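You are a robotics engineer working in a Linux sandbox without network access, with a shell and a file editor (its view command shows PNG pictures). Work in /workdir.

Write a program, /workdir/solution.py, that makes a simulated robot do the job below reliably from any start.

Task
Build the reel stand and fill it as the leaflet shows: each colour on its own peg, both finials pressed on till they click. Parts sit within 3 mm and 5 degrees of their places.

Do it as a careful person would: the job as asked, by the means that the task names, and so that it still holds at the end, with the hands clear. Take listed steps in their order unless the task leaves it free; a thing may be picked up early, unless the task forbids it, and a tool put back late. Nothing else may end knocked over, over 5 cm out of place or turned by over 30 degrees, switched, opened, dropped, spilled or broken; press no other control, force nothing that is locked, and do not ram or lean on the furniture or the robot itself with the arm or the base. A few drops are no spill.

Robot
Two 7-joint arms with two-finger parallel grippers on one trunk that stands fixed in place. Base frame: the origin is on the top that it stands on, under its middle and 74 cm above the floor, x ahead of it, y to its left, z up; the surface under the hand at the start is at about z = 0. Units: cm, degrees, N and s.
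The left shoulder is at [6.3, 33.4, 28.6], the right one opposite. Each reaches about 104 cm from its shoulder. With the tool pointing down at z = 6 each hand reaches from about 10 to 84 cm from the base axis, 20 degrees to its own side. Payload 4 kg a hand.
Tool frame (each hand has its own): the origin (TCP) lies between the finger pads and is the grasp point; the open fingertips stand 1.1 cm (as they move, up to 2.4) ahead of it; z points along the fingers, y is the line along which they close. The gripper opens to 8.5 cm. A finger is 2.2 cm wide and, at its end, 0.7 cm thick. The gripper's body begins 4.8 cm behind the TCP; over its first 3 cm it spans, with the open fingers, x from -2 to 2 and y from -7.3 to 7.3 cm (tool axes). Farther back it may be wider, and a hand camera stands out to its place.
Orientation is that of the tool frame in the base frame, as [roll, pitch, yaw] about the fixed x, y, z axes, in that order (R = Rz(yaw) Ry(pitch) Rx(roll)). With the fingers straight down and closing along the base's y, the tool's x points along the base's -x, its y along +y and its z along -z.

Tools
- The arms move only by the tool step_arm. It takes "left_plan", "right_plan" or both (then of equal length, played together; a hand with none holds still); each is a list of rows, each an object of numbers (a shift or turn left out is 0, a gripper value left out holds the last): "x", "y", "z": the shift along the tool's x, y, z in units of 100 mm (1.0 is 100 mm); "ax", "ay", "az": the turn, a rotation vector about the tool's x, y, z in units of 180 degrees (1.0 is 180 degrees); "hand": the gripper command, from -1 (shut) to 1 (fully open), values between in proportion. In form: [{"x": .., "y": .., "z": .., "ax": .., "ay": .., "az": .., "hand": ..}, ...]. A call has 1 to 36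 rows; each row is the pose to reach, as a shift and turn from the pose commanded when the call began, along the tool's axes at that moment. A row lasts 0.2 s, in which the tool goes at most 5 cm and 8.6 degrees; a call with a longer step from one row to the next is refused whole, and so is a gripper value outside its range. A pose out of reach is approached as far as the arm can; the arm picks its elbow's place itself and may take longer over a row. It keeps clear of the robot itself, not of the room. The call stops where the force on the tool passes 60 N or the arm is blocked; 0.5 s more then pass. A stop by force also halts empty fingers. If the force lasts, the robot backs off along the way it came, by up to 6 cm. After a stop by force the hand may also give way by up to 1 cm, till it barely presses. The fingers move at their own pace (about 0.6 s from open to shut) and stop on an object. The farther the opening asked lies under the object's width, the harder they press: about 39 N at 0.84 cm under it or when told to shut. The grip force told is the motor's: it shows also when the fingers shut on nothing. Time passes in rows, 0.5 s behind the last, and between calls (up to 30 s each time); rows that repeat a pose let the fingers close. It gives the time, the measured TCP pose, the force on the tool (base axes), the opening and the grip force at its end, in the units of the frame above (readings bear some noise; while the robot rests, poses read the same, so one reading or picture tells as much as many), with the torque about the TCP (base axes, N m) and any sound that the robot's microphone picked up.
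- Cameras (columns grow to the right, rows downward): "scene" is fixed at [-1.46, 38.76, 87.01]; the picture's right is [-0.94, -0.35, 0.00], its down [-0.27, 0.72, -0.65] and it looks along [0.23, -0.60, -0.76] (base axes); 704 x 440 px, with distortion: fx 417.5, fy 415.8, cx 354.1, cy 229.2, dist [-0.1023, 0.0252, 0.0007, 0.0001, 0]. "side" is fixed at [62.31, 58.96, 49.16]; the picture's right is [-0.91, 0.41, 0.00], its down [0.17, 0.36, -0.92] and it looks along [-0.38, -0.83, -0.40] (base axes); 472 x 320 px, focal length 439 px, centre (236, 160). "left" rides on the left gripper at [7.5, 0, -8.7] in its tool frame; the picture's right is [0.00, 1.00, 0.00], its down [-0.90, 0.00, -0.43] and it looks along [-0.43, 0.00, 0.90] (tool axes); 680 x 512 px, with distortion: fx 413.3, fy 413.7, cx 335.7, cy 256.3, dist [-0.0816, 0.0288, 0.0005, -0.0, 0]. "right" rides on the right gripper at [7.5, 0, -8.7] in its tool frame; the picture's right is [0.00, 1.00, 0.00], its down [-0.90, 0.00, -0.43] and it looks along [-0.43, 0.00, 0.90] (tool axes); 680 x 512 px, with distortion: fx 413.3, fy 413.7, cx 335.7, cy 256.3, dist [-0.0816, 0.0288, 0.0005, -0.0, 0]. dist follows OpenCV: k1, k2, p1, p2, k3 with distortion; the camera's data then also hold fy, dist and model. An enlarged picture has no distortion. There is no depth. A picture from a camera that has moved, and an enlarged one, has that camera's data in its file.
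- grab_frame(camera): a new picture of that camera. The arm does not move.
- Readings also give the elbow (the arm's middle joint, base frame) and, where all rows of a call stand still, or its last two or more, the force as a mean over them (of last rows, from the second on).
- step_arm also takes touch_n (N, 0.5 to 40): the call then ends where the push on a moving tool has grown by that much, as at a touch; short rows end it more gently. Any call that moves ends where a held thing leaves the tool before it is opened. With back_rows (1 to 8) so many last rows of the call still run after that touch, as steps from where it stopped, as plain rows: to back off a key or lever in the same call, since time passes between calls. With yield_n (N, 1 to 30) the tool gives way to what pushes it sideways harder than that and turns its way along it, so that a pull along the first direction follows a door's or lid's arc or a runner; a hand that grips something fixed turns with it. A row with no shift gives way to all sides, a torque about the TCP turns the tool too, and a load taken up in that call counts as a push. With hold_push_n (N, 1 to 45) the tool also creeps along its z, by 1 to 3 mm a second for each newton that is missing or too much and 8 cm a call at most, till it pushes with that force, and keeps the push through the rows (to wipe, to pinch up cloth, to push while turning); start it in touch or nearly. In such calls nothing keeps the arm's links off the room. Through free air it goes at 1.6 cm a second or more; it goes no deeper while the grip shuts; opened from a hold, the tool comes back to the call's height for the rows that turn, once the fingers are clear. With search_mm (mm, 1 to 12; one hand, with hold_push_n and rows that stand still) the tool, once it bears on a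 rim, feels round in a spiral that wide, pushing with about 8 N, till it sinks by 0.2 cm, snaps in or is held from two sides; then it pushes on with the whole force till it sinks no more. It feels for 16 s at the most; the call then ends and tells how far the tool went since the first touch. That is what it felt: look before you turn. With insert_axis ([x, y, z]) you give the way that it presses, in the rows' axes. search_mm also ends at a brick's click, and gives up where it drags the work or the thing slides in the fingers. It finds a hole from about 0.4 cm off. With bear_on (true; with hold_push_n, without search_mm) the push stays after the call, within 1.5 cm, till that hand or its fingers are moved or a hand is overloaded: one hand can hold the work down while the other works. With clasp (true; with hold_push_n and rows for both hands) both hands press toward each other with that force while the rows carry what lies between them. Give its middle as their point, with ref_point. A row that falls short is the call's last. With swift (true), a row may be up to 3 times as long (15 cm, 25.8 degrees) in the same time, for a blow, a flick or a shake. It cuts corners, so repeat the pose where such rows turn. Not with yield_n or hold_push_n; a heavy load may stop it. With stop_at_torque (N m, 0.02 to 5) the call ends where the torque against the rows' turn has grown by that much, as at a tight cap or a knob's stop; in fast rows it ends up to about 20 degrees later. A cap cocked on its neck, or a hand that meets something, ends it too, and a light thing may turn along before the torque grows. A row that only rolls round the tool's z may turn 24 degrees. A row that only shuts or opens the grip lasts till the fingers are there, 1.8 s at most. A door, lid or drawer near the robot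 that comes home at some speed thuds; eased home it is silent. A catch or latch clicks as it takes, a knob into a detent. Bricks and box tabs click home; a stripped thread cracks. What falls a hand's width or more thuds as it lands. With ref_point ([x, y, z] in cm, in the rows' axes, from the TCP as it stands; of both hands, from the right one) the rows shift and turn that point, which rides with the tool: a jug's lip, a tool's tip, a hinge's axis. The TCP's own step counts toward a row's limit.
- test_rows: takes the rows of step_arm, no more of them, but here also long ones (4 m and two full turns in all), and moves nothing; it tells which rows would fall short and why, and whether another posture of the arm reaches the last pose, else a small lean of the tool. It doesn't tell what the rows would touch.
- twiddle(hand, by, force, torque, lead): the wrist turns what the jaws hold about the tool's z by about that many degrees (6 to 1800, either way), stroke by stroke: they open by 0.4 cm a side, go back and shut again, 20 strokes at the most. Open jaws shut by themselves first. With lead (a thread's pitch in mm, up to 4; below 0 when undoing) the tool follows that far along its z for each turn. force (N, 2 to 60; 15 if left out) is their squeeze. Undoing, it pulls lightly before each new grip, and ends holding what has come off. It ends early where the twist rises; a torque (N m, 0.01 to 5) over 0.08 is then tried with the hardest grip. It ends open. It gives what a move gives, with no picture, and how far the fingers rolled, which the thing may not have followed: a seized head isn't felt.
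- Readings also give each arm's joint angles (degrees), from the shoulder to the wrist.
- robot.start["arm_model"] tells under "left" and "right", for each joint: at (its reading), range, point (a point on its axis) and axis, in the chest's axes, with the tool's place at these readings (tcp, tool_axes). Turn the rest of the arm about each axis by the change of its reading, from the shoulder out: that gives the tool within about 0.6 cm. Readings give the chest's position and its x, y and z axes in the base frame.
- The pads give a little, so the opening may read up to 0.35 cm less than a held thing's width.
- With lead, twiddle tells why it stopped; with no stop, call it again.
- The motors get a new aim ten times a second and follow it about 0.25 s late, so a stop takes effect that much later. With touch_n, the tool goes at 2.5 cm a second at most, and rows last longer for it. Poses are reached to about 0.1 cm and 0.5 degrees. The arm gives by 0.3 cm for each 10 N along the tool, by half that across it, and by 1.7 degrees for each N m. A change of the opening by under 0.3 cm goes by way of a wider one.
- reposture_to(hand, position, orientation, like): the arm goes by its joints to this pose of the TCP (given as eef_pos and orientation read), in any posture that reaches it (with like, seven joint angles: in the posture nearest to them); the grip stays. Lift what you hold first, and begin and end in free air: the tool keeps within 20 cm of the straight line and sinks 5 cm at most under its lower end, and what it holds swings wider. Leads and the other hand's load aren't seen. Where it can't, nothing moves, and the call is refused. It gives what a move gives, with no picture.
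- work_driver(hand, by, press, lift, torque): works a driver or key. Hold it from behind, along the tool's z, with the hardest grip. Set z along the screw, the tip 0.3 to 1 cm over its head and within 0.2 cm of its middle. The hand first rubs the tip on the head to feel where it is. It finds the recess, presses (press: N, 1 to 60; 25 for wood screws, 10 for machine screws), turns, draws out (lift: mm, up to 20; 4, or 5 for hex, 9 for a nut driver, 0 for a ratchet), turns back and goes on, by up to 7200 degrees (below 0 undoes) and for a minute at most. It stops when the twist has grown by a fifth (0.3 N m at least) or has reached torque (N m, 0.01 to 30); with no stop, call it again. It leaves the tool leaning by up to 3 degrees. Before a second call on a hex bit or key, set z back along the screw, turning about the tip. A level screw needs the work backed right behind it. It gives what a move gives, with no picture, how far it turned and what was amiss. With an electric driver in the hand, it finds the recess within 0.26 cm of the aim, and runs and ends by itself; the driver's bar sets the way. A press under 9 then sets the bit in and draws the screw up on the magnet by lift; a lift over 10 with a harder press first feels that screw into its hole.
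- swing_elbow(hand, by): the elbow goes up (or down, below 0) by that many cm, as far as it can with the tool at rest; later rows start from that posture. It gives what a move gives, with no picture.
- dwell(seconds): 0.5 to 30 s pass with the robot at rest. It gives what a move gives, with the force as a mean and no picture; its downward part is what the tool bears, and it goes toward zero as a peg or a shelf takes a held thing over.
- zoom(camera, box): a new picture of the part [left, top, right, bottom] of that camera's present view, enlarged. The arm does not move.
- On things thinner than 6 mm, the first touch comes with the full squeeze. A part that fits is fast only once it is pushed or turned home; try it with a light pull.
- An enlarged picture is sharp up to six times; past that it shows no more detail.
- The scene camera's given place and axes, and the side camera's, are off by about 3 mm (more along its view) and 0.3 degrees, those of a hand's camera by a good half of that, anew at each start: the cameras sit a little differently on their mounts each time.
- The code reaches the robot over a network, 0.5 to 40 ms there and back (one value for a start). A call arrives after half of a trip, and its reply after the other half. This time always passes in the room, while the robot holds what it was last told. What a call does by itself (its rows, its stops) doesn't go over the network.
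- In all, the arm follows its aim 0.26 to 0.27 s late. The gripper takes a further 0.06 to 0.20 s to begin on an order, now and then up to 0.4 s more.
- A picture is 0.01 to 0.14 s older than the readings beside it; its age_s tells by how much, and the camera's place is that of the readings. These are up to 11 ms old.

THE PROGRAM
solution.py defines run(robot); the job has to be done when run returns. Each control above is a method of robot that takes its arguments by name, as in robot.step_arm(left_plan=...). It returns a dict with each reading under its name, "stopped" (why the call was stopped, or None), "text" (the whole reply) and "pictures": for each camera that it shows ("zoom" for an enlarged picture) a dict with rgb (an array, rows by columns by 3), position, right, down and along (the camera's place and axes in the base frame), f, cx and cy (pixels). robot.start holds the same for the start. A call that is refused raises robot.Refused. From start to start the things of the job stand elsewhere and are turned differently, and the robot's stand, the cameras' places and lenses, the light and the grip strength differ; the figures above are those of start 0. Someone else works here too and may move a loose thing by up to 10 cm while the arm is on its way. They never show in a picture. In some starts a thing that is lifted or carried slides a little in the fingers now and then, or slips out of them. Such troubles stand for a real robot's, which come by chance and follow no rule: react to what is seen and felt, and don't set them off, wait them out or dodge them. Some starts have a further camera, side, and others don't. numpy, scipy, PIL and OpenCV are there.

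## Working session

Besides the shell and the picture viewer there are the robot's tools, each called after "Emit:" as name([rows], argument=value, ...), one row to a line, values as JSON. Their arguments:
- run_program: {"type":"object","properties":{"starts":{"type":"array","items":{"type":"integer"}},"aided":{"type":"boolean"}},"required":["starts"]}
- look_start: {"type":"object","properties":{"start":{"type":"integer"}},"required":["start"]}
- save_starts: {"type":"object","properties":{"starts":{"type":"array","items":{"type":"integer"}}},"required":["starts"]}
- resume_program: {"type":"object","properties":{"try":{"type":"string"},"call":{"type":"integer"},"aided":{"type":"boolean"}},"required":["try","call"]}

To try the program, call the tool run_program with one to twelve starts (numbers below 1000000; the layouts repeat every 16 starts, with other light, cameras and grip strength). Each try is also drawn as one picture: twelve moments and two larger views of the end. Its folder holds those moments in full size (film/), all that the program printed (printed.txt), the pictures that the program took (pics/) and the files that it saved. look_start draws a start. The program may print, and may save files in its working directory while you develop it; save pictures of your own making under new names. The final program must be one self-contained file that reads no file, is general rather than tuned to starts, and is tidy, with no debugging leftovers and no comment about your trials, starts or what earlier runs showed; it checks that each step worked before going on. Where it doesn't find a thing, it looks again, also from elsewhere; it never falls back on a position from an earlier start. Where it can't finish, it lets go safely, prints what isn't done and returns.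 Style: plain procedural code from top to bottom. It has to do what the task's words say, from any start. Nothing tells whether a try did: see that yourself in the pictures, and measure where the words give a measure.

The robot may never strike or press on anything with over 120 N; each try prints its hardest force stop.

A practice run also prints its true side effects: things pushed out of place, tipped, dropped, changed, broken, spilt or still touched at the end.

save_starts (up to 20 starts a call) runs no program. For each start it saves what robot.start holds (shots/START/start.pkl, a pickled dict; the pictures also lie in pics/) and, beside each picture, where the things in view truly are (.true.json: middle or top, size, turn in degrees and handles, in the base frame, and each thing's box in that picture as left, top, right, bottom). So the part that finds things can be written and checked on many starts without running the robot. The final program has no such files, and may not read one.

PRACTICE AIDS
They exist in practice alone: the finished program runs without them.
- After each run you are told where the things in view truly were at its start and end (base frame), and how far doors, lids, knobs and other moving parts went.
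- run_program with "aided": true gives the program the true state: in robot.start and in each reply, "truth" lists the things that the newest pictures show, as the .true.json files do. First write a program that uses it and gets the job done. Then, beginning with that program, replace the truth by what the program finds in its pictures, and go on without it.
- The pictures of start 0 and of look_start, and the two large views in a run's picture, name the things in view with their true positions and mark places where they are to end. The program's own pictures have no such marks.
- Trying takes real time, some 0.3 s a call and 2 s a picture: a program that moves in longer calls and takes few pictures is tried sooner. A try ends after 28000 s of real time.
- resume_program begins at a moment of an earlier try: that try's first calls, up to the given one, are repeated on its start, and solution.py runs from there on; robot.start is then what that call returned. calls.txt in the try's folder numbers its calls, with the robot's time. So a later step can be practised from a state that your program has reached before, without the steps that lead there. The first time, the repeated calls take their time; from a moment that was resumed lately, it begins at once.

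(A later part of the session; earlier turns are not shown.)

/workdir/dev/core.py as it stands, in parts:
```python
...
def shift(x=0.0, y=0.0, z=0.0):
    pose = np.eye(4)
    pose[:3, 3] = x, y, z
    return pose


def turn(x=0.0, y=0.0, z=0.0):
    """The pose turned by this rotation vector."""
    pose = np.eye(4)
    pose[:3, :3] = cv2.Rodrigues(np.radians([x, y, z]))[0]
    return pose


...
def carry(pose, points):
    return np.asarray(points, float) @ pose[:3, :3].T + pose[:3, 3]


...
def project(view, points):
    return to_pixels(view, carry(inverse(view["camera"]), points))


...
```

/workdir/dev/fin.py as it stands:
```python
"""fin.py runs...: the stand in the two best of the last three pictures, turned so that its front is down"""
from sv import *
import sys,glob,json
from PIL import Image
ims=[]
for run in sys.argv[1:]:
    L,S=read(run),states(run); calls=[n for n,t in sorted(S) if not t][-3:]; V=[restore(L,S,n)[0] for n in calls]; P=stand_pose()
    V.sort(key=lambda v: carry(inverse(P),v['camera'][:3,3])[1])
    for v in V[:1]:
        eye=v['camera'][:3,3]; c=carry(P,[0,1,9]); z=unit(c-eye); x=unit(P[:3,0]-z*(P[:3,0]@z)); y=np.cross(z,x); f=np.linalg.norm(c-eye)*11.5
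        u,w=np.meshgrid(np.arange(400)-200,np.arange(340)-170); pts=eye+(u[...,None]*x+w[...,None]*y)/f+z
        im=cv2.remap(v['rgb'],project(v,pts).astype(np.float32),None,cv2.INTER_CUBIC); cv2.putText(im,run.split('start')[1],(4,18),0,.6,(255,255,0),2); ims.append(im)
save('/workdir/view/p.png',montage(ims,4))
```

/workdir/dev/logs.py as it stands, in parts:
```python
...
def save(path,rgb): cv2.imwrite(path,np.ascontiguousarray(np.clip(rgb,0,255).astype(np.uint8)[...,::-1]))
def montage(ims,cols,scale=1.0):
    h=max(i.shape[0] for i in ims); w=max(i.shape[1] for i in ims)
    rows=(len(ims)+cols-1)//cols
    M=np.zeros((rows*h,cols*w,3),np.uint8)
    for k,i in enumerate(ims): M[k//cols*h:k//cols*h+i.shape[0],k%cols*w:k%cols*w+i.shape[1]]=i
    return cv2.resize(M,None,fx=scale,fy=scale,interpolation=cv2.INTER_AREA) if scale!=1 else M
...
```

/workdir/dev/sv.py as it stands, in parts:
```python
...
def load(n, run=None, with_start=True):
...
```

Emit:
run_program(starts=[41000,41001,41002,41003,41004,41005,41006,41007,41008,41009,41010,41011])

```text
start 41000: the program ran to its end; ended at 1324 s after 932 calls; force stops 0; side effects: none; picture: runs/023_start41000/film.png
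truly, at the start (base frame, cm): reel stand base middle [25.0, 8.1, 0.9], turned -167.0 degrees; stepped cheek middle [31.1, -10.0, 8.4], turned -101.0 degrees; stepped cheek middle [30.5, -16.7, 8.4], turned -90.0 degrees; peg rail middle [29.5, 24.5, 2.2], turned 1.0 degrees; peg rail middle [34.8, 31.2, 2.2], turned -2.0 degrees; peg rail middle [37.5, 38.0, 2.2], turned 1.0 degrees; white thread reel middle [41.5, -23.9, 2.2], turned -87.0 degrees; grey thread reel middle [39.3, -38.9, 2.2], turned -40.0 degrees; brown thread reel middle [47.1, -25.4, 2.2], turned -73.0 degrees; black thread reel middle [9.7, -14.9, 2.2], turned 11.0 degrees; teal thread reel middle [18.3, -31.2, 2.2], turned -79.0 degrees; blue thread reel middle [15.4, -23.4, 2.2], turned -168.0 degrees; purple thread reel middle [63.4, -27.4, 2.2], turned 62.0 degrees; pink thread reel middle [28.8, -37.5, 2.2], turned 135.0 degrees; red thread reel middle [19.1, -37.2, 2.2], turned -162.0 degrees; orange thread reel middle [31.4, -26.3, 2.2], turned 146.0 degrees
truly, at the end (base frame, cm): reel stand base middle [25.0, 8.1, 0.9], turned -167.0 degrees; stepped cheek middle [35.3, 10.4, 9.4], turned -167.0 degrees; stepped cheek middle [14.8, 5.8, 9.4], turned -167.0 degrees; peg rail middle [23.7, 13.9, 5.8], turned 13.0 degrees; peg rail middle [24.8, 9.0, 8.3], turned -167.0 degrees; peg rail middle [25.9, 4.2, 10.8], turned 13.0 degrees; white thread reel middle [30.4, 15.4, 7.0], turned -119.0 degrees; grey thread reel middle [25.9, 14.5, 7.0], turned -102.0 degrees; brown thread reel middle [21.5, 13.5, 7.0], turned 44.0 degrees; black thread reel middle [17.0, 12.3, 7.0], turned 39.0 degrees; teal thread reel middle [31.5, 10.5, 9.5], turned -171.0 degrees; blue thread reel middle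 [27.1, 9.5, 9.5], turned -111.0 degrees; purple thread reel middle [22.5, 8.4, 9.5], turned -14.0 degrees; pink thread reel middle [18.0, 7.5, 9.5], turned 89.0 degrees; red thread reel middle [32.6, 5.7, 12.0], turned 121.0 degrees; orange thread reel middle [28.1, 4.7, 12.0], turned -154.0 degrees
The reel stand is built and filled.

start 41001: the program ran to its end; ended at 1310 s after 912 calls; force stops 0; side effects: none; picture: runs/023_start41001/film.png
truly, at the start (base frame, cm): reel stand base middle [28.9, 1.2, 0.9], turned -3.0 degrees; stepped cheek middle [32.8, -11.9, 8.4], turned -87.0 degrees; stepped cheek middle [29.2, -16.3, 8.4], turned -93.0 degrees; peg rail middle [22.7, 20.4, 2.2], turned 175.0 degrees; peg rail middle [31.8, 29.6, 2.2], turned -4.0 degrees; peg rail middle [28.5, 38.1, 2.2], turned -170.0 degrees; white thread reel middle [24.3, -27.1, 2.2], turned 44.0 degrees; grey thread reel middle [18.6, -31.5, 2.2], turned 121.0 degrees; brown thread reel middle [35.6, -33.8, 2.2], turned -88.0 degrees; black thread reel middle [58.6, -19.7, 2.2], turned 129.0 degrees; teal thread reel middle [44.4, -22.8, 2.2], turned 37.0 degrees; blue thread reel middle [38.9, -27.5, 2.2], turned 21.0 degrees; purple thread reel middle [48.0, -12.6, 2.2], turned -139.0 degrees; pink thread reel middle [52.7, -19.2, 2.2], turned -53.0 degrees; red thread reel middle [15.9, -41.3, 2.2], turned 128.0 degrees; orange thread reel middle [35.1, -40.1, 2.2], turned 179.0 degrees
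truly, at the end (base frame, cm): reel stand base middle [28.9, 1.2, 0.9], turned -3.0 degrees; stepped cheek middle [39.4, 0.7, 9.4], turned -3.0 degrees; stepped cheek middle [18.4, 1.8, 9.4], turned -3.0 degrees; peg rail middle [28.6, -4.8, 5.8], turned 177.0 degrees; peg rail middle [28.9, 0.1, 8.3], turned -3.0 degrees; peg rail middle [29.1, 5.3, 10.8], turned 177.0 degrees; white thread reel middle [21.8, -4.4, 7.0], turned 56.0 degrees; grey thread reel middle [26.3, -4.7, 7.0], turned -47.0 degrees; brown thread reel middle [31.0, -4.9, 7.0], turned 14.0 degrees; black thread reel middle [35.5, -5.1, 7.0], turned 157.0 degrees; teal thread reel middle [22.0, 0.5, 9.5], turned 49.0 degrees; blue thread reel middle [26.6, 0.2, 9.5], turned 18.0 degrees; purple thread reel middle [31.2, 0.0, 9.5], turned -158.0 degrees; pink thread reel middle [35.8, -0.2, 9.5], turned -56.0 degrees; red thread reel middle [22.3, 5.7, 12.0], turned 110.0 degrees; orange thread reel middle [26.9, 5.4, 12.0], turned 116.0 degrees
The reel stand is built and filled.

start 41002: the program ran to its end; ended at 1276 s after 908 calls; force stops 0; side effects: none; picture: runs/023_start41002/film.png
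truly, at the start (base frame, cm): reel stand base middle [34.9, 17.1, 0.9], turned -85.0 degrees; stepped cheek middle [26.3, -0.9, 8.4], turned -104.0 degrees; stepped cheek middle [27.5, -10.8, 8.4], turned -115.0 degrees; peg rail middle [36.1, 34.1, 2.2], turned -2.0 degrees; peg rail middle [39.2, 56.0, 2.2], turned 5.0 degrees; peg rail middle [22.2, 42.7, 2.2], turned -169.0 degrees; white thread reel middle [10.0, -22.3, 2.2], turned 65.0 degrees; grey thread reel middle [6.5, -12.8, 2.2], turned -135.0 degrees; brown thread reel middle [38.9, -26.9, 2.2], turned -7.0 degrees; black thread reel middle [43.0, -16.7, 2.2], turned -117.0 degrees; teal thread reel middle [44.5, -32.5, 2.2], turned -6.0 degrees; blue thread reel middle [52.6, -16.7, 2.2], turned -94.0 degrees; purple thread reel middle [33.8, -25.3, 2.2], turned 178.0 degrees; pink thread reel middle [6.5, 10.3, 2.2], turned 127.0 degrees; red thread reel middle [18.9, 10.1, 2.2], turned -25.0 degrees; orange thread reel middle [65.5, -18.7, 2.2], turned -70.0 degrees
truly, at the end (base frame, cm): reel stand base middle [34.9, 17.1, 0.9], turned -85.0 degrees; stepped cheek middle [34.0, 27.6, 9.4], turned -85.0 degrees; stepped cheek middle [35.8, 6.7, 9.4], turned -85.0 degrees; peg rail middle [38.8, 17.4, 10.8], turned -85.0 degrees; peg rail middle [28.9, 16.5, 5.8], turned -85.0 degrees; peg rail middle [33.8, 17.0, 8.3], turned 95.0 degrees; white thread reel middle [28.4, 23.4, 7.0], turned 11.0 degrees; grey thread reel middle [28.8, 18.9, 7.0], turned 94.0 degrees; brown thread reel middle [29.1, 14.3, 7.0], turned 88.0 degrees; black thread reel middle [29.5, 9.6, 7.0], turned 172.0 degrees; teal thread reel middle [33.2, 23.9, 9.5], turned 104.0 degrees; blue thread reel middle [33.6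, 19.3, 9.5], turned -74.0 degrees; purple thread reel middle [34.0, 14.7, 9.5], turned -177.0 degrees; pink thread reel middle [34.4, 10.2, 9.5], turned 28.0 degrees; red thread reel middle [38.1, 24.3, 12.0], turned -95.0 degrees; orange thread reel middle [38.5, 19.7, 12.0], turned 55.0 degrees
The reel stand is built and filled.

start 41003: the program ran to its end; ended at 1466 s after 1010 calls; force stops 0; side effects: none; picture: runs/023_start41003/film.png
truly, at the start (base frame, cm): reel stand base middle [26.1, -0.5, 0.9], turned -86.0 degrees; stepped cheek middle [23.1, -18.0, 8.4], turned -92.0 degrees; stepped cheek middle [25.5, -21.7, 8.4], turned -90.0 degrees; peg rail middle [27.8, 18.2, 2.2], turned 6.0 degrees; peg rail middle [28.0, 25.6, 2.2], turned 0.0 degrees; peg rail middle [30.0, 32.3, 2.2], turned 4.0 degrees; white thread reel middle [41.9, -21.0, 2.2], turned 149.0 degrees; grey thread reel middle [41.5, -29.0, 2.2], turned -144.0 degrees; brown thread reel middle [27.3, -50.2, 2.2], turned 67.0 degrees; black thread reel middle [7.9, -15.6, 2.2], turned 6.0 degrees; teal thread reel middle [26.6, -31.8, 2.2], turned -53.0 degrees; blue thread reel middle [2.0, -43.2, 2.2], turned -80.0 degrees; purple thread reel middle [32.6, -26.8, 2.2], turned 28.0 degrees; pink thread reel middle [2.7, -18.0, 2.2], turned 164.0 degrees; red thread reel middle [12.3, -24.6, 2.2], turned -43.0 degrees; orange thread reel middle [10.6, -8.9, 2.2], turned -59.0 degrees
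truly, at the end (base frame, cm): reel stand base middle [26.1, -0.5, 0.9], turned -86.0 degrees; stepped cheek middle [25.5, 10.0, 9.4], turned -86.0 degrees; stepped cheek middle [26.8, -11.0, 9.4], turned -86.0 degrees; peg rail middle [30.2, -0.3, 10.8], turned 94.0 degrees; peg rail middle [25.2, -0.6, 8.3], turned -86.0 degrees; peg rail middle [20.2, -0.9, 5.8], turned -86.0 degrees; white thread reel middle [19.7, 6.0, 7.0], turned 154.0 degrees; grey thread reel middle [20.0, 1.4, 7.0], turned -110.0 degrees; brown thread reel middle [20.3, -3.3, 7.0], turned 175.0 degrees; black thread reel middle [20.5, -7.7, 7.0], turned 85.0 degrees; teal thread reel middle [24.7, 6.3, 9.5], turned -4.0 degrees; blue thread reel middle [25.0, 1.8, 9.5], turned -153.0 degrees; purple thread reel middle [25.3, -2.9, 9.5], turned -59.0 degrees; pink thread reel middle [25.6, -7.5, 9.5], turned -117.0 degrees; red thread reel middle [29.7, 6.5, 12.0], turned -159.0 degrees; orange thread reel middle [30.0, 1.9, 12.0], turned -25.0 degrees
The reel stand is built and filled.

start 41004: the program ran to its end; ended at 1377 s after 967 calls; force stops 0; side effects: none; picture: runs/023_start41004/film.png
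truly, at the start (base frame, cm): reel stand base middle [24.9, 10.9, 0.9], turned -86.0 degrees; stepped cheek middle [27.2, -6.0, 8.4], turned -89.0 degrees; stepped cheek middle [28.0, -11.0, 8.4], turned -82.0 degrees; peg rail middle [24.2, 29.1, 2.2], turned 2.0 degrees; peg rail middle [23.8, 37.4, 2.2], turned -1.0 degrees; peg rail middle [26.4, 45.3, 2.2], turned 167.0 degrees; white thread reel middle [10.3, -6.0, 2.2], turned -114.0 degrees; grey thread reel middle [28.5, -23.0, 2.2], turned 94.0 degrees; brown thread reel middle [21.7, -36.5, 2.2], turned -2.0 degrees; black thread reel middle [5.3, 10.9, 2.2], turned 155.0 degrees; teal thread reel middle [28.0, -28.1, 2.2], turned -27.0 degrees; blue thread reel middle [44.3, -12.4, 2.2], turned -110.0 degrees; purple thread reel middle [35.9, -32.3, 2.2], turned -2.0 degrees; pink thread reel middle [34.4, -17.3, 2.2], turned 158.0 degrees; red thread reel middle [24.9, -17.2, 2.2], turned -166.0 degrees; orange thread reel middle [0.2, -22.2, 2.2], turned -52.0 degrees
truly, at the end (base frame, cm): reel stand base middle [24.9, 10.9, 0.9], turned -86.0 degrees; stepped cheek middle [24.1, 21.3, 9.4], turned -86.0 degrees; stepped cheek middle [25.7, 0.4, 9.4], turned -86.0 degrees; peg rail middle [18.9, 10.4, 5.8], turned -86.0 degrees; peg rail middle [28.9, 11.2, 10.8], turned -86.0 degrees; peg rail middle [23.9, 10.7, 8.3], turned 94.0 degrees; white thread reel middle [18.4, 17.3, 7.0], turned -80.0 degrees; grey thread reel middle [18.7, 12.6, 7.0], turned -141.0 degrees; brown thread reel middle [19.1, 8.1, 7.0], turned 167.0 degrees; black thread reel middle [19.4, 3.6, 7.0], turned -79.0 degrees; teal thread reel middle [23.4, 17.6, 9.5], turned 38.0 degrees; blue thread reel middle [23.7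, 13.0, 9.5], turned -92.0 degrees; purple thread reel middle [24.1, 8.4, 9.5], turned 93.0 degrees; pink thread reel middle [24.4, 3.7, 9.5], turned 87.0 degrees; red thread reel middle [28.4, 18.0, 12.0], turned -86.0 degrees; orange thread reel middle [28.7, 13.5, 12.0], turned 162.0 degrees
The reel stand is built and filled.

start 41005: the program ran to its end; ended at 1301 s after 919 calls; force stops 0; side effects: none; picture: runs/023_start41005/film.png
truly, at the start (base frame, cm): reel stand base middle [21.3, 6.3, 0.9], turned -6.0 degrees; stepped cheek middle [33.7, -9.0, 8.4], turned -102.0 degrees; stepped cheek middle [31.0, -15.4, 8.4], turned -87.0 degrees; peg rail middle [25.2, 23.9, 2.2], turned -3.0 degrees; peg rail middle [31.0, 29.9, 2.2], turned -1.0 degrees; peg rail middle [28.7, 42.1, 2.2], turned -21.0 degrees; white thread reel middle [33.0, -28.7, 2.2], turned -60.0 degrees; grey thread reel middle [7.6, -14.4, 2.2], turned -38.0 degrees; brown thread reel middle [63.1, -21.0, 2.2], turned 43.0 degrees; black thread reel middle [22.5, -44.9, 2.2], turned -40.0 degrees; teal thread reel middle [41.6, -36.3, 2.2], turned -35.0 degrees; blue thread reel middle [24.6, -29.5, 2.2], turned 39.0 degrees; purple thread reel middle [53.4, -28.8, 2.2], turned 55.0 degrees; pink thread reel middle [51.8, -36.0, 2.2], turned -85.0 degrees; red thread reel middle [49.0, -17.0, 2.2], turned 41.0 degrees; orange thread reel middle [17.9, -29.6, 2.2], turned 29.0 degrees
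truly, at the end (base frame, cm): reel stand base middle [21.3, 6.3, 0.9], turned -6.0 degrees; stepped cheek middle [31.8, 5.2, 9.4], turned 174.0 degrees; stepped cheek middle [10.9, 7.5, 9.4], turned 174.0 degrees; peg rail middle [22.1, 12.4, 5.8], turned -6.0 degrees; peg rail middle [21.4, 7.3, 8.3], turned -7.0 degrees; peg rail middle [20.9, 2.3, 10.8], turned -6.0 degrees; white thread reel middle [28.9, 11.7, 7.0], turned -126.0 degrees; grey thread reel middle [24.3, 12.1, 7.0], turned 46.0 degrees; brown thread reel middle [19.8, 12.6, 7.0], turned -129.0 degrees; black thread reel middle [15.2, 13.2, 7.0], turned -16.0 degrees; teal thread reel middle [28.3, 6.6, 9.5], turned -86.0 degrees; blue thread reel middle [23.7, 7.0, 9.5], turned 47.0 degrees; purple thread reel middle [19.1, 7.6, 9.5], turned -28.0 degrees; pink thread reel middle [14.5, 8.1, 9.5], turned 43.0 degrees; red thread reel middle [27.7, 1.6, 12.0], turned 35.0 degrees; orange thread reel middle [23.2, 2.0, 12.0], turned -8.0 degrees
The reel stand is built and filled.

start 41006: the program ran to its end; ended at 1351 s after 946 calls; force stops 0; side effects: none; picture: runs/023_start41006/film.png
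truly, at the start (base frame, cm): reel stand base middle [22.8, 6.6, 0.9], turned -164.0 degrees; stepped cheek middle [19.3, -11.5, 8.4], turned -86.0 degrees; stepped cheek middle [30.5, -16.7, 8.4], turned -90.0 degrees; peg rail middle [34.9, 25.3, 2.2], turned 0.0 degrees; peg rail middle [27.7, 32.2, 2.2], turned 0.0 degrees; peg rail middle [30.9, 44.7, 2.2], turned -164.0 degrees; white thread reel middle [26.7, -27.2, 2.2], turned 125.0 degrees; grey thread reel middle [55.3, -33.2, 2.2], turned -81.0 degrees; brown thread reel middle [35.5, -10.3, 2.2], turned 29.0 degrees; black thread reel middle [34.9, -21.2, 2.2], turned 43.0 degrees; teal thread reel middle [46.2, -48.3, 2.2], turned -40.0 degrees; blue thread reel middle [47.1, -22.2, 2.2], turned -35.0 degrees; purple thread reel middle [24.5, -44.4, 2.2], turned -68.0 degrees; pink thread reel middle [16.9, -45.5, 2.2], turned -144.0 degrees; red thread reel middle [43.1, -34.3, 2.2], turned -57.0 degrees; orange thread reel middle [42.4, -27.9, 2.2], turned -7.0 degrees
truly, at the end (base frame, cm): reel stand base middle [22.8, 6.6, 0.9], turned -164.0 degrees; stepped cheek middle [12.7, 3.7, 9.4], turned -164.0 degrees; stepped cheek middle [32.9, 9.6, 9.4], turned -164.0 degrees; peg rail middle [21.2, 12.4, 5.8], turned 16.0 degrees; peg rail middle [22.6, 7.6, 8.3], turned 16.0 degrees; peg rail middle [23.9, 2.8, 10.8], turned -164.0 degrees; white thread reel middle [27.8, 14.3, 7.0], turned 141.0 degrees; grey thread reel middle [23.4, 13.0, 7.0], turned 55.0 degrees; brown thread reel middle [19.0, 11.8, 7.0], turned 120.0 degrees; black thread reel middle [14.6, 10.5, 7.0], turned 179.0 degrees; teal thread reel middle [29.2, 9.4, 9.5], turned -114.0 degrees; blue thread reel middle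 [24.8, 8.2, 9.5], turned -18.0 degrees; purple thread reel middle [20.3, 6.9, 9.5], turned -96.0 degrees; pink thread reel middle [16.0, 5.6, 9.5], turned -158.0 degrees; red thread reel middle [30.6, 4.7, 12.0], turned -41.0 degrees; orange thread reel middle [26.2, 3.4, 12.0], turned 55.0 degrees
The reel stand is built and filled.

start 41007: the program ran to its end; ended at 1314 s after 938 calls; force stops 0; side effects: none; picture: runs/023_start41007/film.png
truly, at the start (base frame, cm): reel stand base middle [23.9, 14.8, 0.9], turned 168.0 degrees; stepped cheek middle [28.9, -1.1, 8.4], turned -87.0 degrees; stepped cheek middle [23.5, -5.9, 8.4], turned -87.0 degrees; peg rail middle [33.6, 32.9, 2.2], turned -176.0 degrees; peg rail middle [38.4, 40.9, 2.2], turned -4.0 degrees; peg rail middle [29.7, 52.2, 2.2], turned 7.0 degrees; white thread reel middle [20.4, -18.5, 2.2], turned -145.0 degrees; grey thread reel middle [26.7, -26.4, 2.2], turned 31.0 degrees; brown thread reel middle [33.5, -33.3, 2.2], turned -166.0 degrees; black thread reel middle [50.2, -2.7, 2.2], turned -175.0 degrees; teal thread reel middle [49.3, 7.1, 2.2], turned -16.0 degrees; blue thread reel middle [10.7, -6.0, 2.2], turned -58.0 degrees; purple thread reel middle [35.6, -8.6, 2.2], turned 150.0 degrees; pink thread reel middle [37.0, -18.6, 2.2], turned -142.0 degrees; red thread reel middle [63.0, -12.1, 2.2], turned -7.0 degrees; orange thread reel middle [43.6, -31.1, 2.2], turned 101.0 degrees
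truly, at the end (base frame, cm): reel stand base middle [23.9, 14.8, 0.9], turned 168.0 degrees; stepped cheek middle [13.7, 17.0, 9.4], turned 168.0 degrees; stepped cheek middle [34.2, 12.7, 9.4], turned 168.0 degrees; peg rail middle [25.2, 20.7, 5.8], turned -12.0 degrees; peg rail middle [24.2, 15.8, 8.3], turned -12.0 degrees; peg rail middle [23.2, 10.9, 10.8], turned -12.0 degrees; white thread reel middle [32.1, 19.3, 7.0], turned -126.0 degrees; grey thread reel middle [27.5, 20.3, 7.0], turned 139.0 degrees; brown thread reel middle [23.0, 21.1, 7.0], turned -58.0 degrees; black thread reel middle [18.5, 22.1, 7.0], turned 84.0 degrees; teal thread reel middle [31.0, 14.3, 9.5], turned -73.0 degrees; blue thread reel middle [26.5, 15.3, 9.5], turned 65.0 degrees; purple thread reel middle [21.9, 16.3, 9.5], turned 64.0 degrees; pink thread reel middle [17.4, 17.2, 9.5], turned -50.0 degrees; red thread reel middle [30.0, 9.5, 12.0], turned -5.0 degrees; orange thread reel middle [25.5, 10.4, 12.0], turned 164.0 degrees
The reel stand is built and filled.

start 41008: the program ran to its end; ended at 1248 s after 903 calls; force stops 0; side effects: none; picture: runs/023_start41008/film.png
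truly, at the start (base frame, cm): reel stand base middle [26.8, -25.7, 0.9], turned 168.0 degrees; stepped cheek middle [30.9, -41.3, 8.4], turned -94.0 degrees; stepped cheek middle [23.5, -50.5, 8.4], turned -87.0 degrees; peg rail middle [38.9, -7.5, 2.2], turned 1.0 degrees; peg rail middle [29.5, -0.3, 2.2], turned -5.0 degrees; peg rail middle [32.9, 13.0, 2.2], turned -163.0 degrees; white thread reel middle [6.1, -56.4, 2.2], turned 30.0 degrees; grey thread reel middle [44.0, -50.8, 2.2], turned 35.0 degrees; brown thread reel middle [36.3, -65.6, 2.2], turned -59.0 degrees; black thread reel middle [36.9, -59.2, 2.2], turned -106.0 degrees; teal thread reel middle [50.8, -58.8, 2.2], turned -6.0 degrees; blue thread reel middle [45.3, -42.9, 2.2], turned 86.0 degrees; purple thread reel middle [27.3, -61.2, 2.2], turned 65.0 degrees; pink thread reel middle [13.6, -42.6, 2.2], turned -99.0 degrees; red thread reel middle [19.4, -57.9, 2.2], turned 148.0 degrees; orange thread reel middle [51.9, -50.8, 2.2], turned 90.0 degrees
truly, at the end (base frame, cm): reel stand base middle [26.8, -25.7, 0.9], turned 168.0 degrees; stepped cheek middle [37.1, -27.9, 9.4], turned -12.0 degrees; stepped cheek middle [16.6, -23.4, 9.4], turned -12.0 degrees; peg rail middle [27.8, -21.8, 10.8], turned -12.0 degrees; peg rail middle [26.7, -26.7, 8.3], turned -12.0 degrees; peg rail middle [25.6, -31.6, 5.8], turned 168.0 degrees; white thread reel middle [18.9, -30.2, 7.0], turned 108.0 degrees; grey thread reel middle [23.3, -31.2, 7.0], turned -82.0 degrees; brown thread reel middle [27.9, -32.1, 7.0], turned 4.0 degrees; black thread reel middle [32.3, -33.0, 7.0], turned -119.0 degrees; teal thread reel middle [19.9, -25.3, 9.5], turned 178.0 degrees; blue thread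 reel middle [24.4, -26.1, 9.5], turned -46.0 degrees; purple thread reel middle [28.9, -27.1, 9.5], turned 127.0 degrees; pink thread reel middle [33.4, -28.1, 9.5], turned -96.0 degrees; red thread reel middle [21.0, -20.3, 12.0], turned 149.0 degrees; orange thread reel middle [25.5, -21.3, 12.0], turned 138.0 degrees
The reel stand is built and filled.

start 41009: the program ran to its end; ended at 1182 s after 858 calls; force stops 0; side effects: none; picture: runs/023_start41009/film.png
truly, at the start (base frame, cm): reel stand base middle [25.7, -27.7, 0.9], turned 6.0 degrees; stepped cheek middle [30.9, -42.5, 8.4], turned -92.0 degrees; stepped cheek middle [27.5, -48.8, 8.4], turned -96.0 degrees; peg rail middle [29.9, -9.4, 2.2], turned 2.0 degrees; peg rail middle [42.3, 0.7, 2.2], turned -9.0 degrees; peg rail middle [16.7, 11.4, 2.2], turned -5.0 degrees; white thread reel middle [27.3, -57.3, 2.2], turned -84.0 degrees; grey thread reel middle [22.1, -58.0, 2.2], turned -132.0 degrees; brown thread reel middle [49.4, -71.5, 2.2], turned 91.0 degrees; black thread reel middle [46.4, -61.0, 2.2], turned -31.0 degrees; teal thread reel middle [1.5, -40.6, 2.2], turned -72.0 degrees; blue thread reel middle [17.6, -66.0, 2.2], turned 24.0 degrees; purple thread reel middle [28.6, -67.0, 2.2], turned -87.0 degrees; pink thread reel middle [39.1, -60.7, 2.2], turned 68.0 degrees; red thread reel middle [12.9, -43.6, 2.2], turned 123.0 degrees; orange thread reel middle [30.8, -77.0, 2.2], turned -159.0 degrees
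truly, at the end (base frame, cm): reel stand base middle [25.7, -27.7, 0.9], turned 6.0 degrees; stepped cheek middle [36.2, -26.5, 9.4], turned 6.0 degrees; stepped cheek middle [15.3, -28.9, 9.4], turned 7.0 degrees; peg rail middle [25.3, -23.8, 10.8], turned 7.0 degrees; peg rail middle [26.4, -33.7, 5.8], turned 6.0 degrees; peg rail middle [25.9, -28.8, 8.3], turned 6.0 degrees; white thread reel middle [19.6, -34.5, 7.0], turned -138.0 degrees; grey thread reel middle [24.2, -34.0, 7.0], turned -110.0 degrees; brown thread reel middle [28.7, -33.5, 7.0], turned -83.0 degrees; black thread reel middle [33.4, -32.9, 7.0], turned -70.0 degrees; teal thread reel middle [19.0, -29.6, 9.5], turned -6.0 degrees; blue thread reel middle [23.7, -29.1, 9.5], turned 15.0 degrees; purple thread reel middle [28.2, -28.5, 9.5], turned -5.0 degrees; pink thread reel middle [32.8, -28.0, 9.5], turned 74.0 degrees; red thread reel middle [18.5, -24.5, 12.0], turned -156.0 degrees; orange thread reel middle [23.0, -24.0, 12.0], turned 163.0 degrees
The reel stand is built and filled.

start 41010: the program ran to its end; ended at 1632 s after 1082 calls; force stops 0; side effects: none; picture: runs/023_start41010/film.png
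truly, at the start (base frame, cm): reel stand base middle [30.9, 6.4, 0.9], turned -81.0 degrees; stepped cheek middle [24.7, -10.1, 8.4], turned -88.0 degrees; stepped cheek middle [31.4, -18.8, 8.4], turned -91.0 degrees; peg rail middle [33.1, 25.1, 2.2], turned -2.0 degrees; peg rail middle [31.3, 31.9, 2.2], turned -3.0 degrees; peg rail middle [30.3, 38.1, 2.2], turned -1.0 degrees; white thread reel middle [45.9, -31.3, 2.2], turned 89.0 degrees; grey thread reel middle [38.9, -38.8, 2.2], turned -85.0 degrees; brown thread reel middle [6.8, -7.7, 2.2], turned -23.0 degrees; black thread reel middle [35.5, -46.8, 2.2], turned -159.0 degrees; teal thread reel middle [56.8, -21.7, 2.2], turned 166.0 degrees; blue thread reel middle [32.8, -25.8, 2.2], turned 31.0 degrees; purple thread reel middle [37.4, -12.6, 2.2], turned 104.0 degrees; pink thread reel middle [20.6, -31.6, 2.2], turned 141.0 degrees; red thread reel middle [63.3, -20.8, 2.2], turned 25.0 degrees; orange thread reel middle [11.6, -13.1, 2.2], turned -173.0 degrees
truly, at the end (base frame, cm): reel stand base middle [30.9, 6.4, 0.9], turned -81.0 degrees; stepped cheek middle [29.4, 16.7, 9.4], turned -81.0 degrees; stepped cheek middle [32.6, -4.0, 9.4], turned -81.0 degrees; peg rail middle [25.1, 5.4, 5.8], turned -81.0 degrees; peg rail middle [30.0, 6.2, 8.3], turned 99.0 degrees; peg rail middle [34.9, 7.0, 10.8], turned -81.0 degrees; white thread reel middle [24.1, 12.3, 7.0], turned -24.0 degrees; grey thread reel middle [24.7, 7.7, 7.0], turned 28.0 degrees; brown thread reel middle [25.4, 3.1, 7.0], turned -149.0 degrees; black thread reel middle [26.1, -1.4, 7.0], turned -30.0 degrees; teal thread reel middle [29.1, 13.0, 9.5], turned -110.0 degrees; blue thread reel middle [29.8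, 8.4, 9.5], turned 69.0 degrees; purple thread reel middle [30.3, 3.9, 9.5], turned 143.0 degrees; pink thread reel middle [31.1, -0.7, 9.5], turned -150.0 degrees; red thread reel middle [33.8, 13.8, 12.0], turned 64.0 degrees; orange thread reel middle [34.6, 9.2, 12.0], turned -134.0 degrees
A part slipped out of the left hand at the step: left finial.
The reel stand is built and filled.

start 41011: the program ran to its end; ended at 1411 s after 982 calls; force stops 0; side effects: none; picture: runs/023_start41011/film.png
truly, at the start (base frame, cm): reel stand base middle [30.4, -2.6, 0.9], turned -90.0 degrees; stepped cheek middle [35.5, -19.7, 8.4], turned -97.0 degrees; stepped cheek middle [22.6, -27.6, 8.4], turned -81.0 degrees; peg rail middle [30.6, 13.7, 2.2], turned 0.0 degrees; peg rail middle [28.4, 22.3, 2.2], turned 12.0 degrees; peg rail middle [30.2, 36.4, 2.2], turned -170.0 degrees; white thread reel middle [56.9, -28.8, 2.2], turned -17.0 degrees; grey thread reel middle [35.1, -29.4, 2.2], turned -39.0 degrees; brown thread reel middle [6.2, -14.9, 2.2], turned 110.0 degrees; black thread reel middle [57.5, -42.8, 2.2], turned -174.0 degrees; teal thread reel middle [46.2, -54.5, 2.2], turned -10.0 degrees; blue thread reel middle [41.0, -27.8, 2.2], turned -45.0 degrees; purple thread reel middle [16.8, -35.4, 2.2], turned 87.0 degrees; pink thread reel middle [14.9, -16.4, 2.2], turned 109.0 degrees; red thread reel middle [23.4, -39.9, 2.2], turned -92.0 degrees; orange thread reel middle [27.2, -48.7, 2.2], turned 17.0 degrees
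truly, at the end (base frame, cm): reel stand base middle [30.4, -2.6, 0.9], turned -90.0 degrees; stepped cheek middle [30.4, 8.0, 9.4], turned -90.0 degrees; stepped cheek middle [30.5, -13.0, 9.4], turned -90.0 degrees; peg rail middle [34.5, -2.5, 10.8], turned -90.0 degrees; peg rail middle [24.5, -2.6, 5.8], turned 90.0 degrees; peg rail middle [29.5, -2.6, 8.3], turned -90.0 degrees; white thread reel middle [24.5, 4.3, 7.0], turned 82.0 degrees; grey thread reel middle [24.5, -0.3, 7.0], turned -9.0 degrees; brown thread reel middle [24.5, -4.9, 7.0], turned -116.0 degrees; black thread reel middle [24.6, -9.5, 7.0], turned -114.0 degrees; teal thread reel middle [29.6, 4.4, 9.5], turned 20.0 degrees; blue thread reel middle [29.5, -0.2, 9.5], turned -30.0 degrees; purple thread reel middle [29.5, -4.9, 9.5], turned -77.0 degrees; pink thread reel middle [29.5, -9.5, 9.5], turned 34.0 degrees; red thread reel middle [34.6, 4.4, 12.0], turned -31.0 degrees; orange thread reel middle [34.6, -0.2, 12.0], turned -119.0 degrees
A part slipped out of the left hand at the step: white reel.
The reel stand is built and filled.
```

```bash
cd /workdir/dev; cat fin2.py; python3 fin2.py 023_start41000 023_start41001 023_start41002 023_start41003 023_start41004 023_start41005 023_start41006 023_start41007 023_start41008 023_start41009 023_start41010 023_start41011; ls ../runs/023_start41000
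```

```text
"""fin2.py runs...: like fin.py, for runs of the final build (no log)"""
from sv import *
import sys,glob,json
from PIL import Image
ims=[]
def pic(f):
    d=json.load(open(f)); cam=shift(*d['position']); cam[:3,:3]=np.c_[d['right'],d['down'],d['along']]
    return dict(rgb=np.array(Image.open(f[:-4]+'png').convert('RGB')),camera=cam,focal=np.array([d['f'],d.get('fy',d['f'])]),middle=np.array([d['cx'],d['cy']]),dist=np.array(d.get('dist',np.zeros(5))))
if __name__=='__main__':
  for run in sys.argv[1:]:
    s=int(run.split('start')[1])
    b=[t for f in glob.glob(f'../shots/{s%16}/pics/*.true.json') for t in json.load(open(f))['things'] if 'stand base' in t['name']][0]
    P=shift(*b['centre'][:2])@turn(z=b['yaw']+180*(s%16 in (0,4,7,13)))
    F=sorted(glob.glob(f'../runs/{run}/pics/*.json'),key=lambda f:int(f.split('/')[-1].split('_')[0]))[-3:]
    v=min(map(pic,F),key=lambda v: carry(inverse(P),v['camera'][:3,3])[1])
    eye=v['camera'][:3,3]; c=carry(P,[0,1,9]); z=unit(c-eye); x=unit(P[:3,0]-z*(P[:3,0]@z)); y=np.cross(z,x); f=np.linalg.norm(c-eye)*11.5
    u,w=np.meshgrid(np.arange(400)-200,np.arange(340)-170); pts=eye+(u[...,None]*x+w[...,None]*y)/f+z
    im=cv2.remap(v['rgb'],project(v,pts).astype(np.float32),None,cv2.INTER_CUBIC); cv2.putText(im,str(s),(4,18),0,.6,(255,255,0),2); ims.append(im)
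  save('/workdir/view/p.png',montage(ims,4))
calls.txt
film
film.png
pics
printed.txt
solution.py
```

View /workdir/view/p.png

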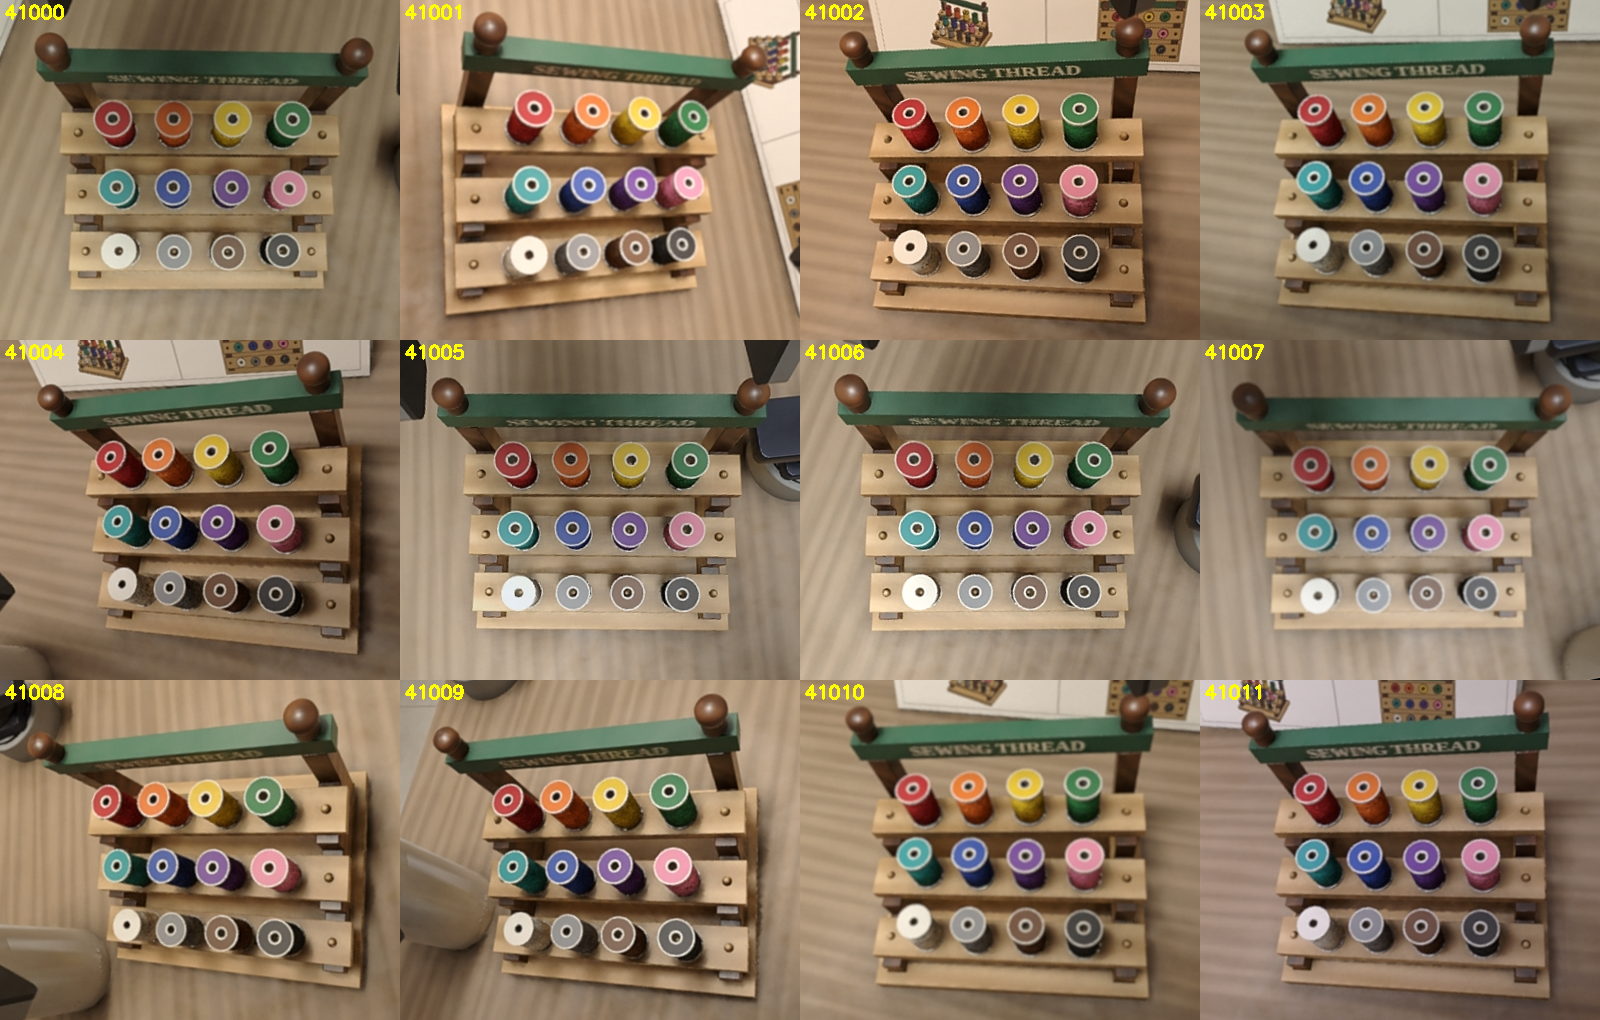

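```bash
cd /workdir; cp -r src dev/src_023_ok; cp solution.py dev/sol_023.py
```

```text
(no output)
```

View /workdir/runs/023_start41005/film.png

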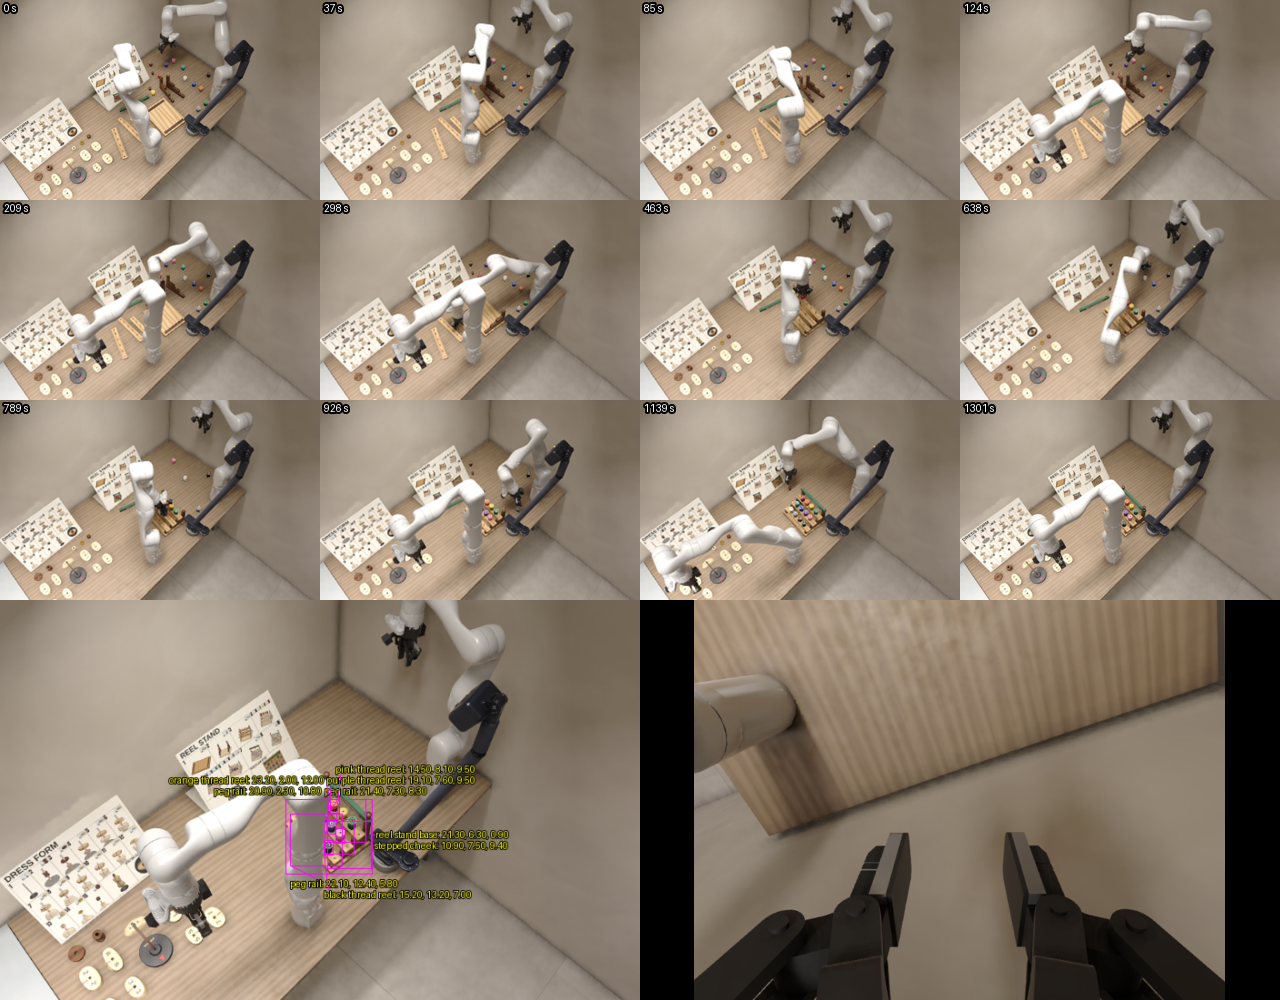

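```bash
cd /workdir/dev; cat > t80.py <<'EOF'
from fin2 import *
ims=[]
for s in range(41000,41012):
    run=f'023_start{s}'
    b=[t for f in glob.glob(f'../shots/{s%16}/pics/*.true.json') for t in json.load(open(f))['things'] if 'stand base' in t['name']][0]
    P=shift(*b['centre'][:2])@turn(z=b['yaw'])
    F=sorted(glob.glob(f'../runs/{run}/pics/*.json'),key=lambda f:int(f.split('/')[-1].split('_')[0]))
    F=[f for f in F if not f.split('/')[-1].startswith('000')][:9]
    v=min(map(pic,F),key=lambda v: np.linalg.norm(project(v,P[None,:3,3])[0]-[340,200]))
    u,w=np.meshgrid(np.linspace(-15,15,400),np.linspace(12,-12,320)); pts=carry(P,np.stack([u,w,0*u+1.8],-1))
    im=cv2.remap(v['rgb'],project(v,pts).astype(np.float32),None,cv2.INTER_CUBIC); cv2.putText(im,f"{s} {b['yaw']}",(4,18),0,.6,(255,255,0),2); ims.append(im)
save('/workdir/view/p.png',montage(ims,4))
print(b)
EOF
python3 t80.py
```

```text
{'name': 'reel stand base', 'centre': [30.4, -2.6, 0.9], 'size': [25.0, 19.4, 1.8], 'yaw': -90.0, 'tilt': 0, 'foot_top_z': [0.0, 1.8], 'box': [191, 143, 245, 194]}
```

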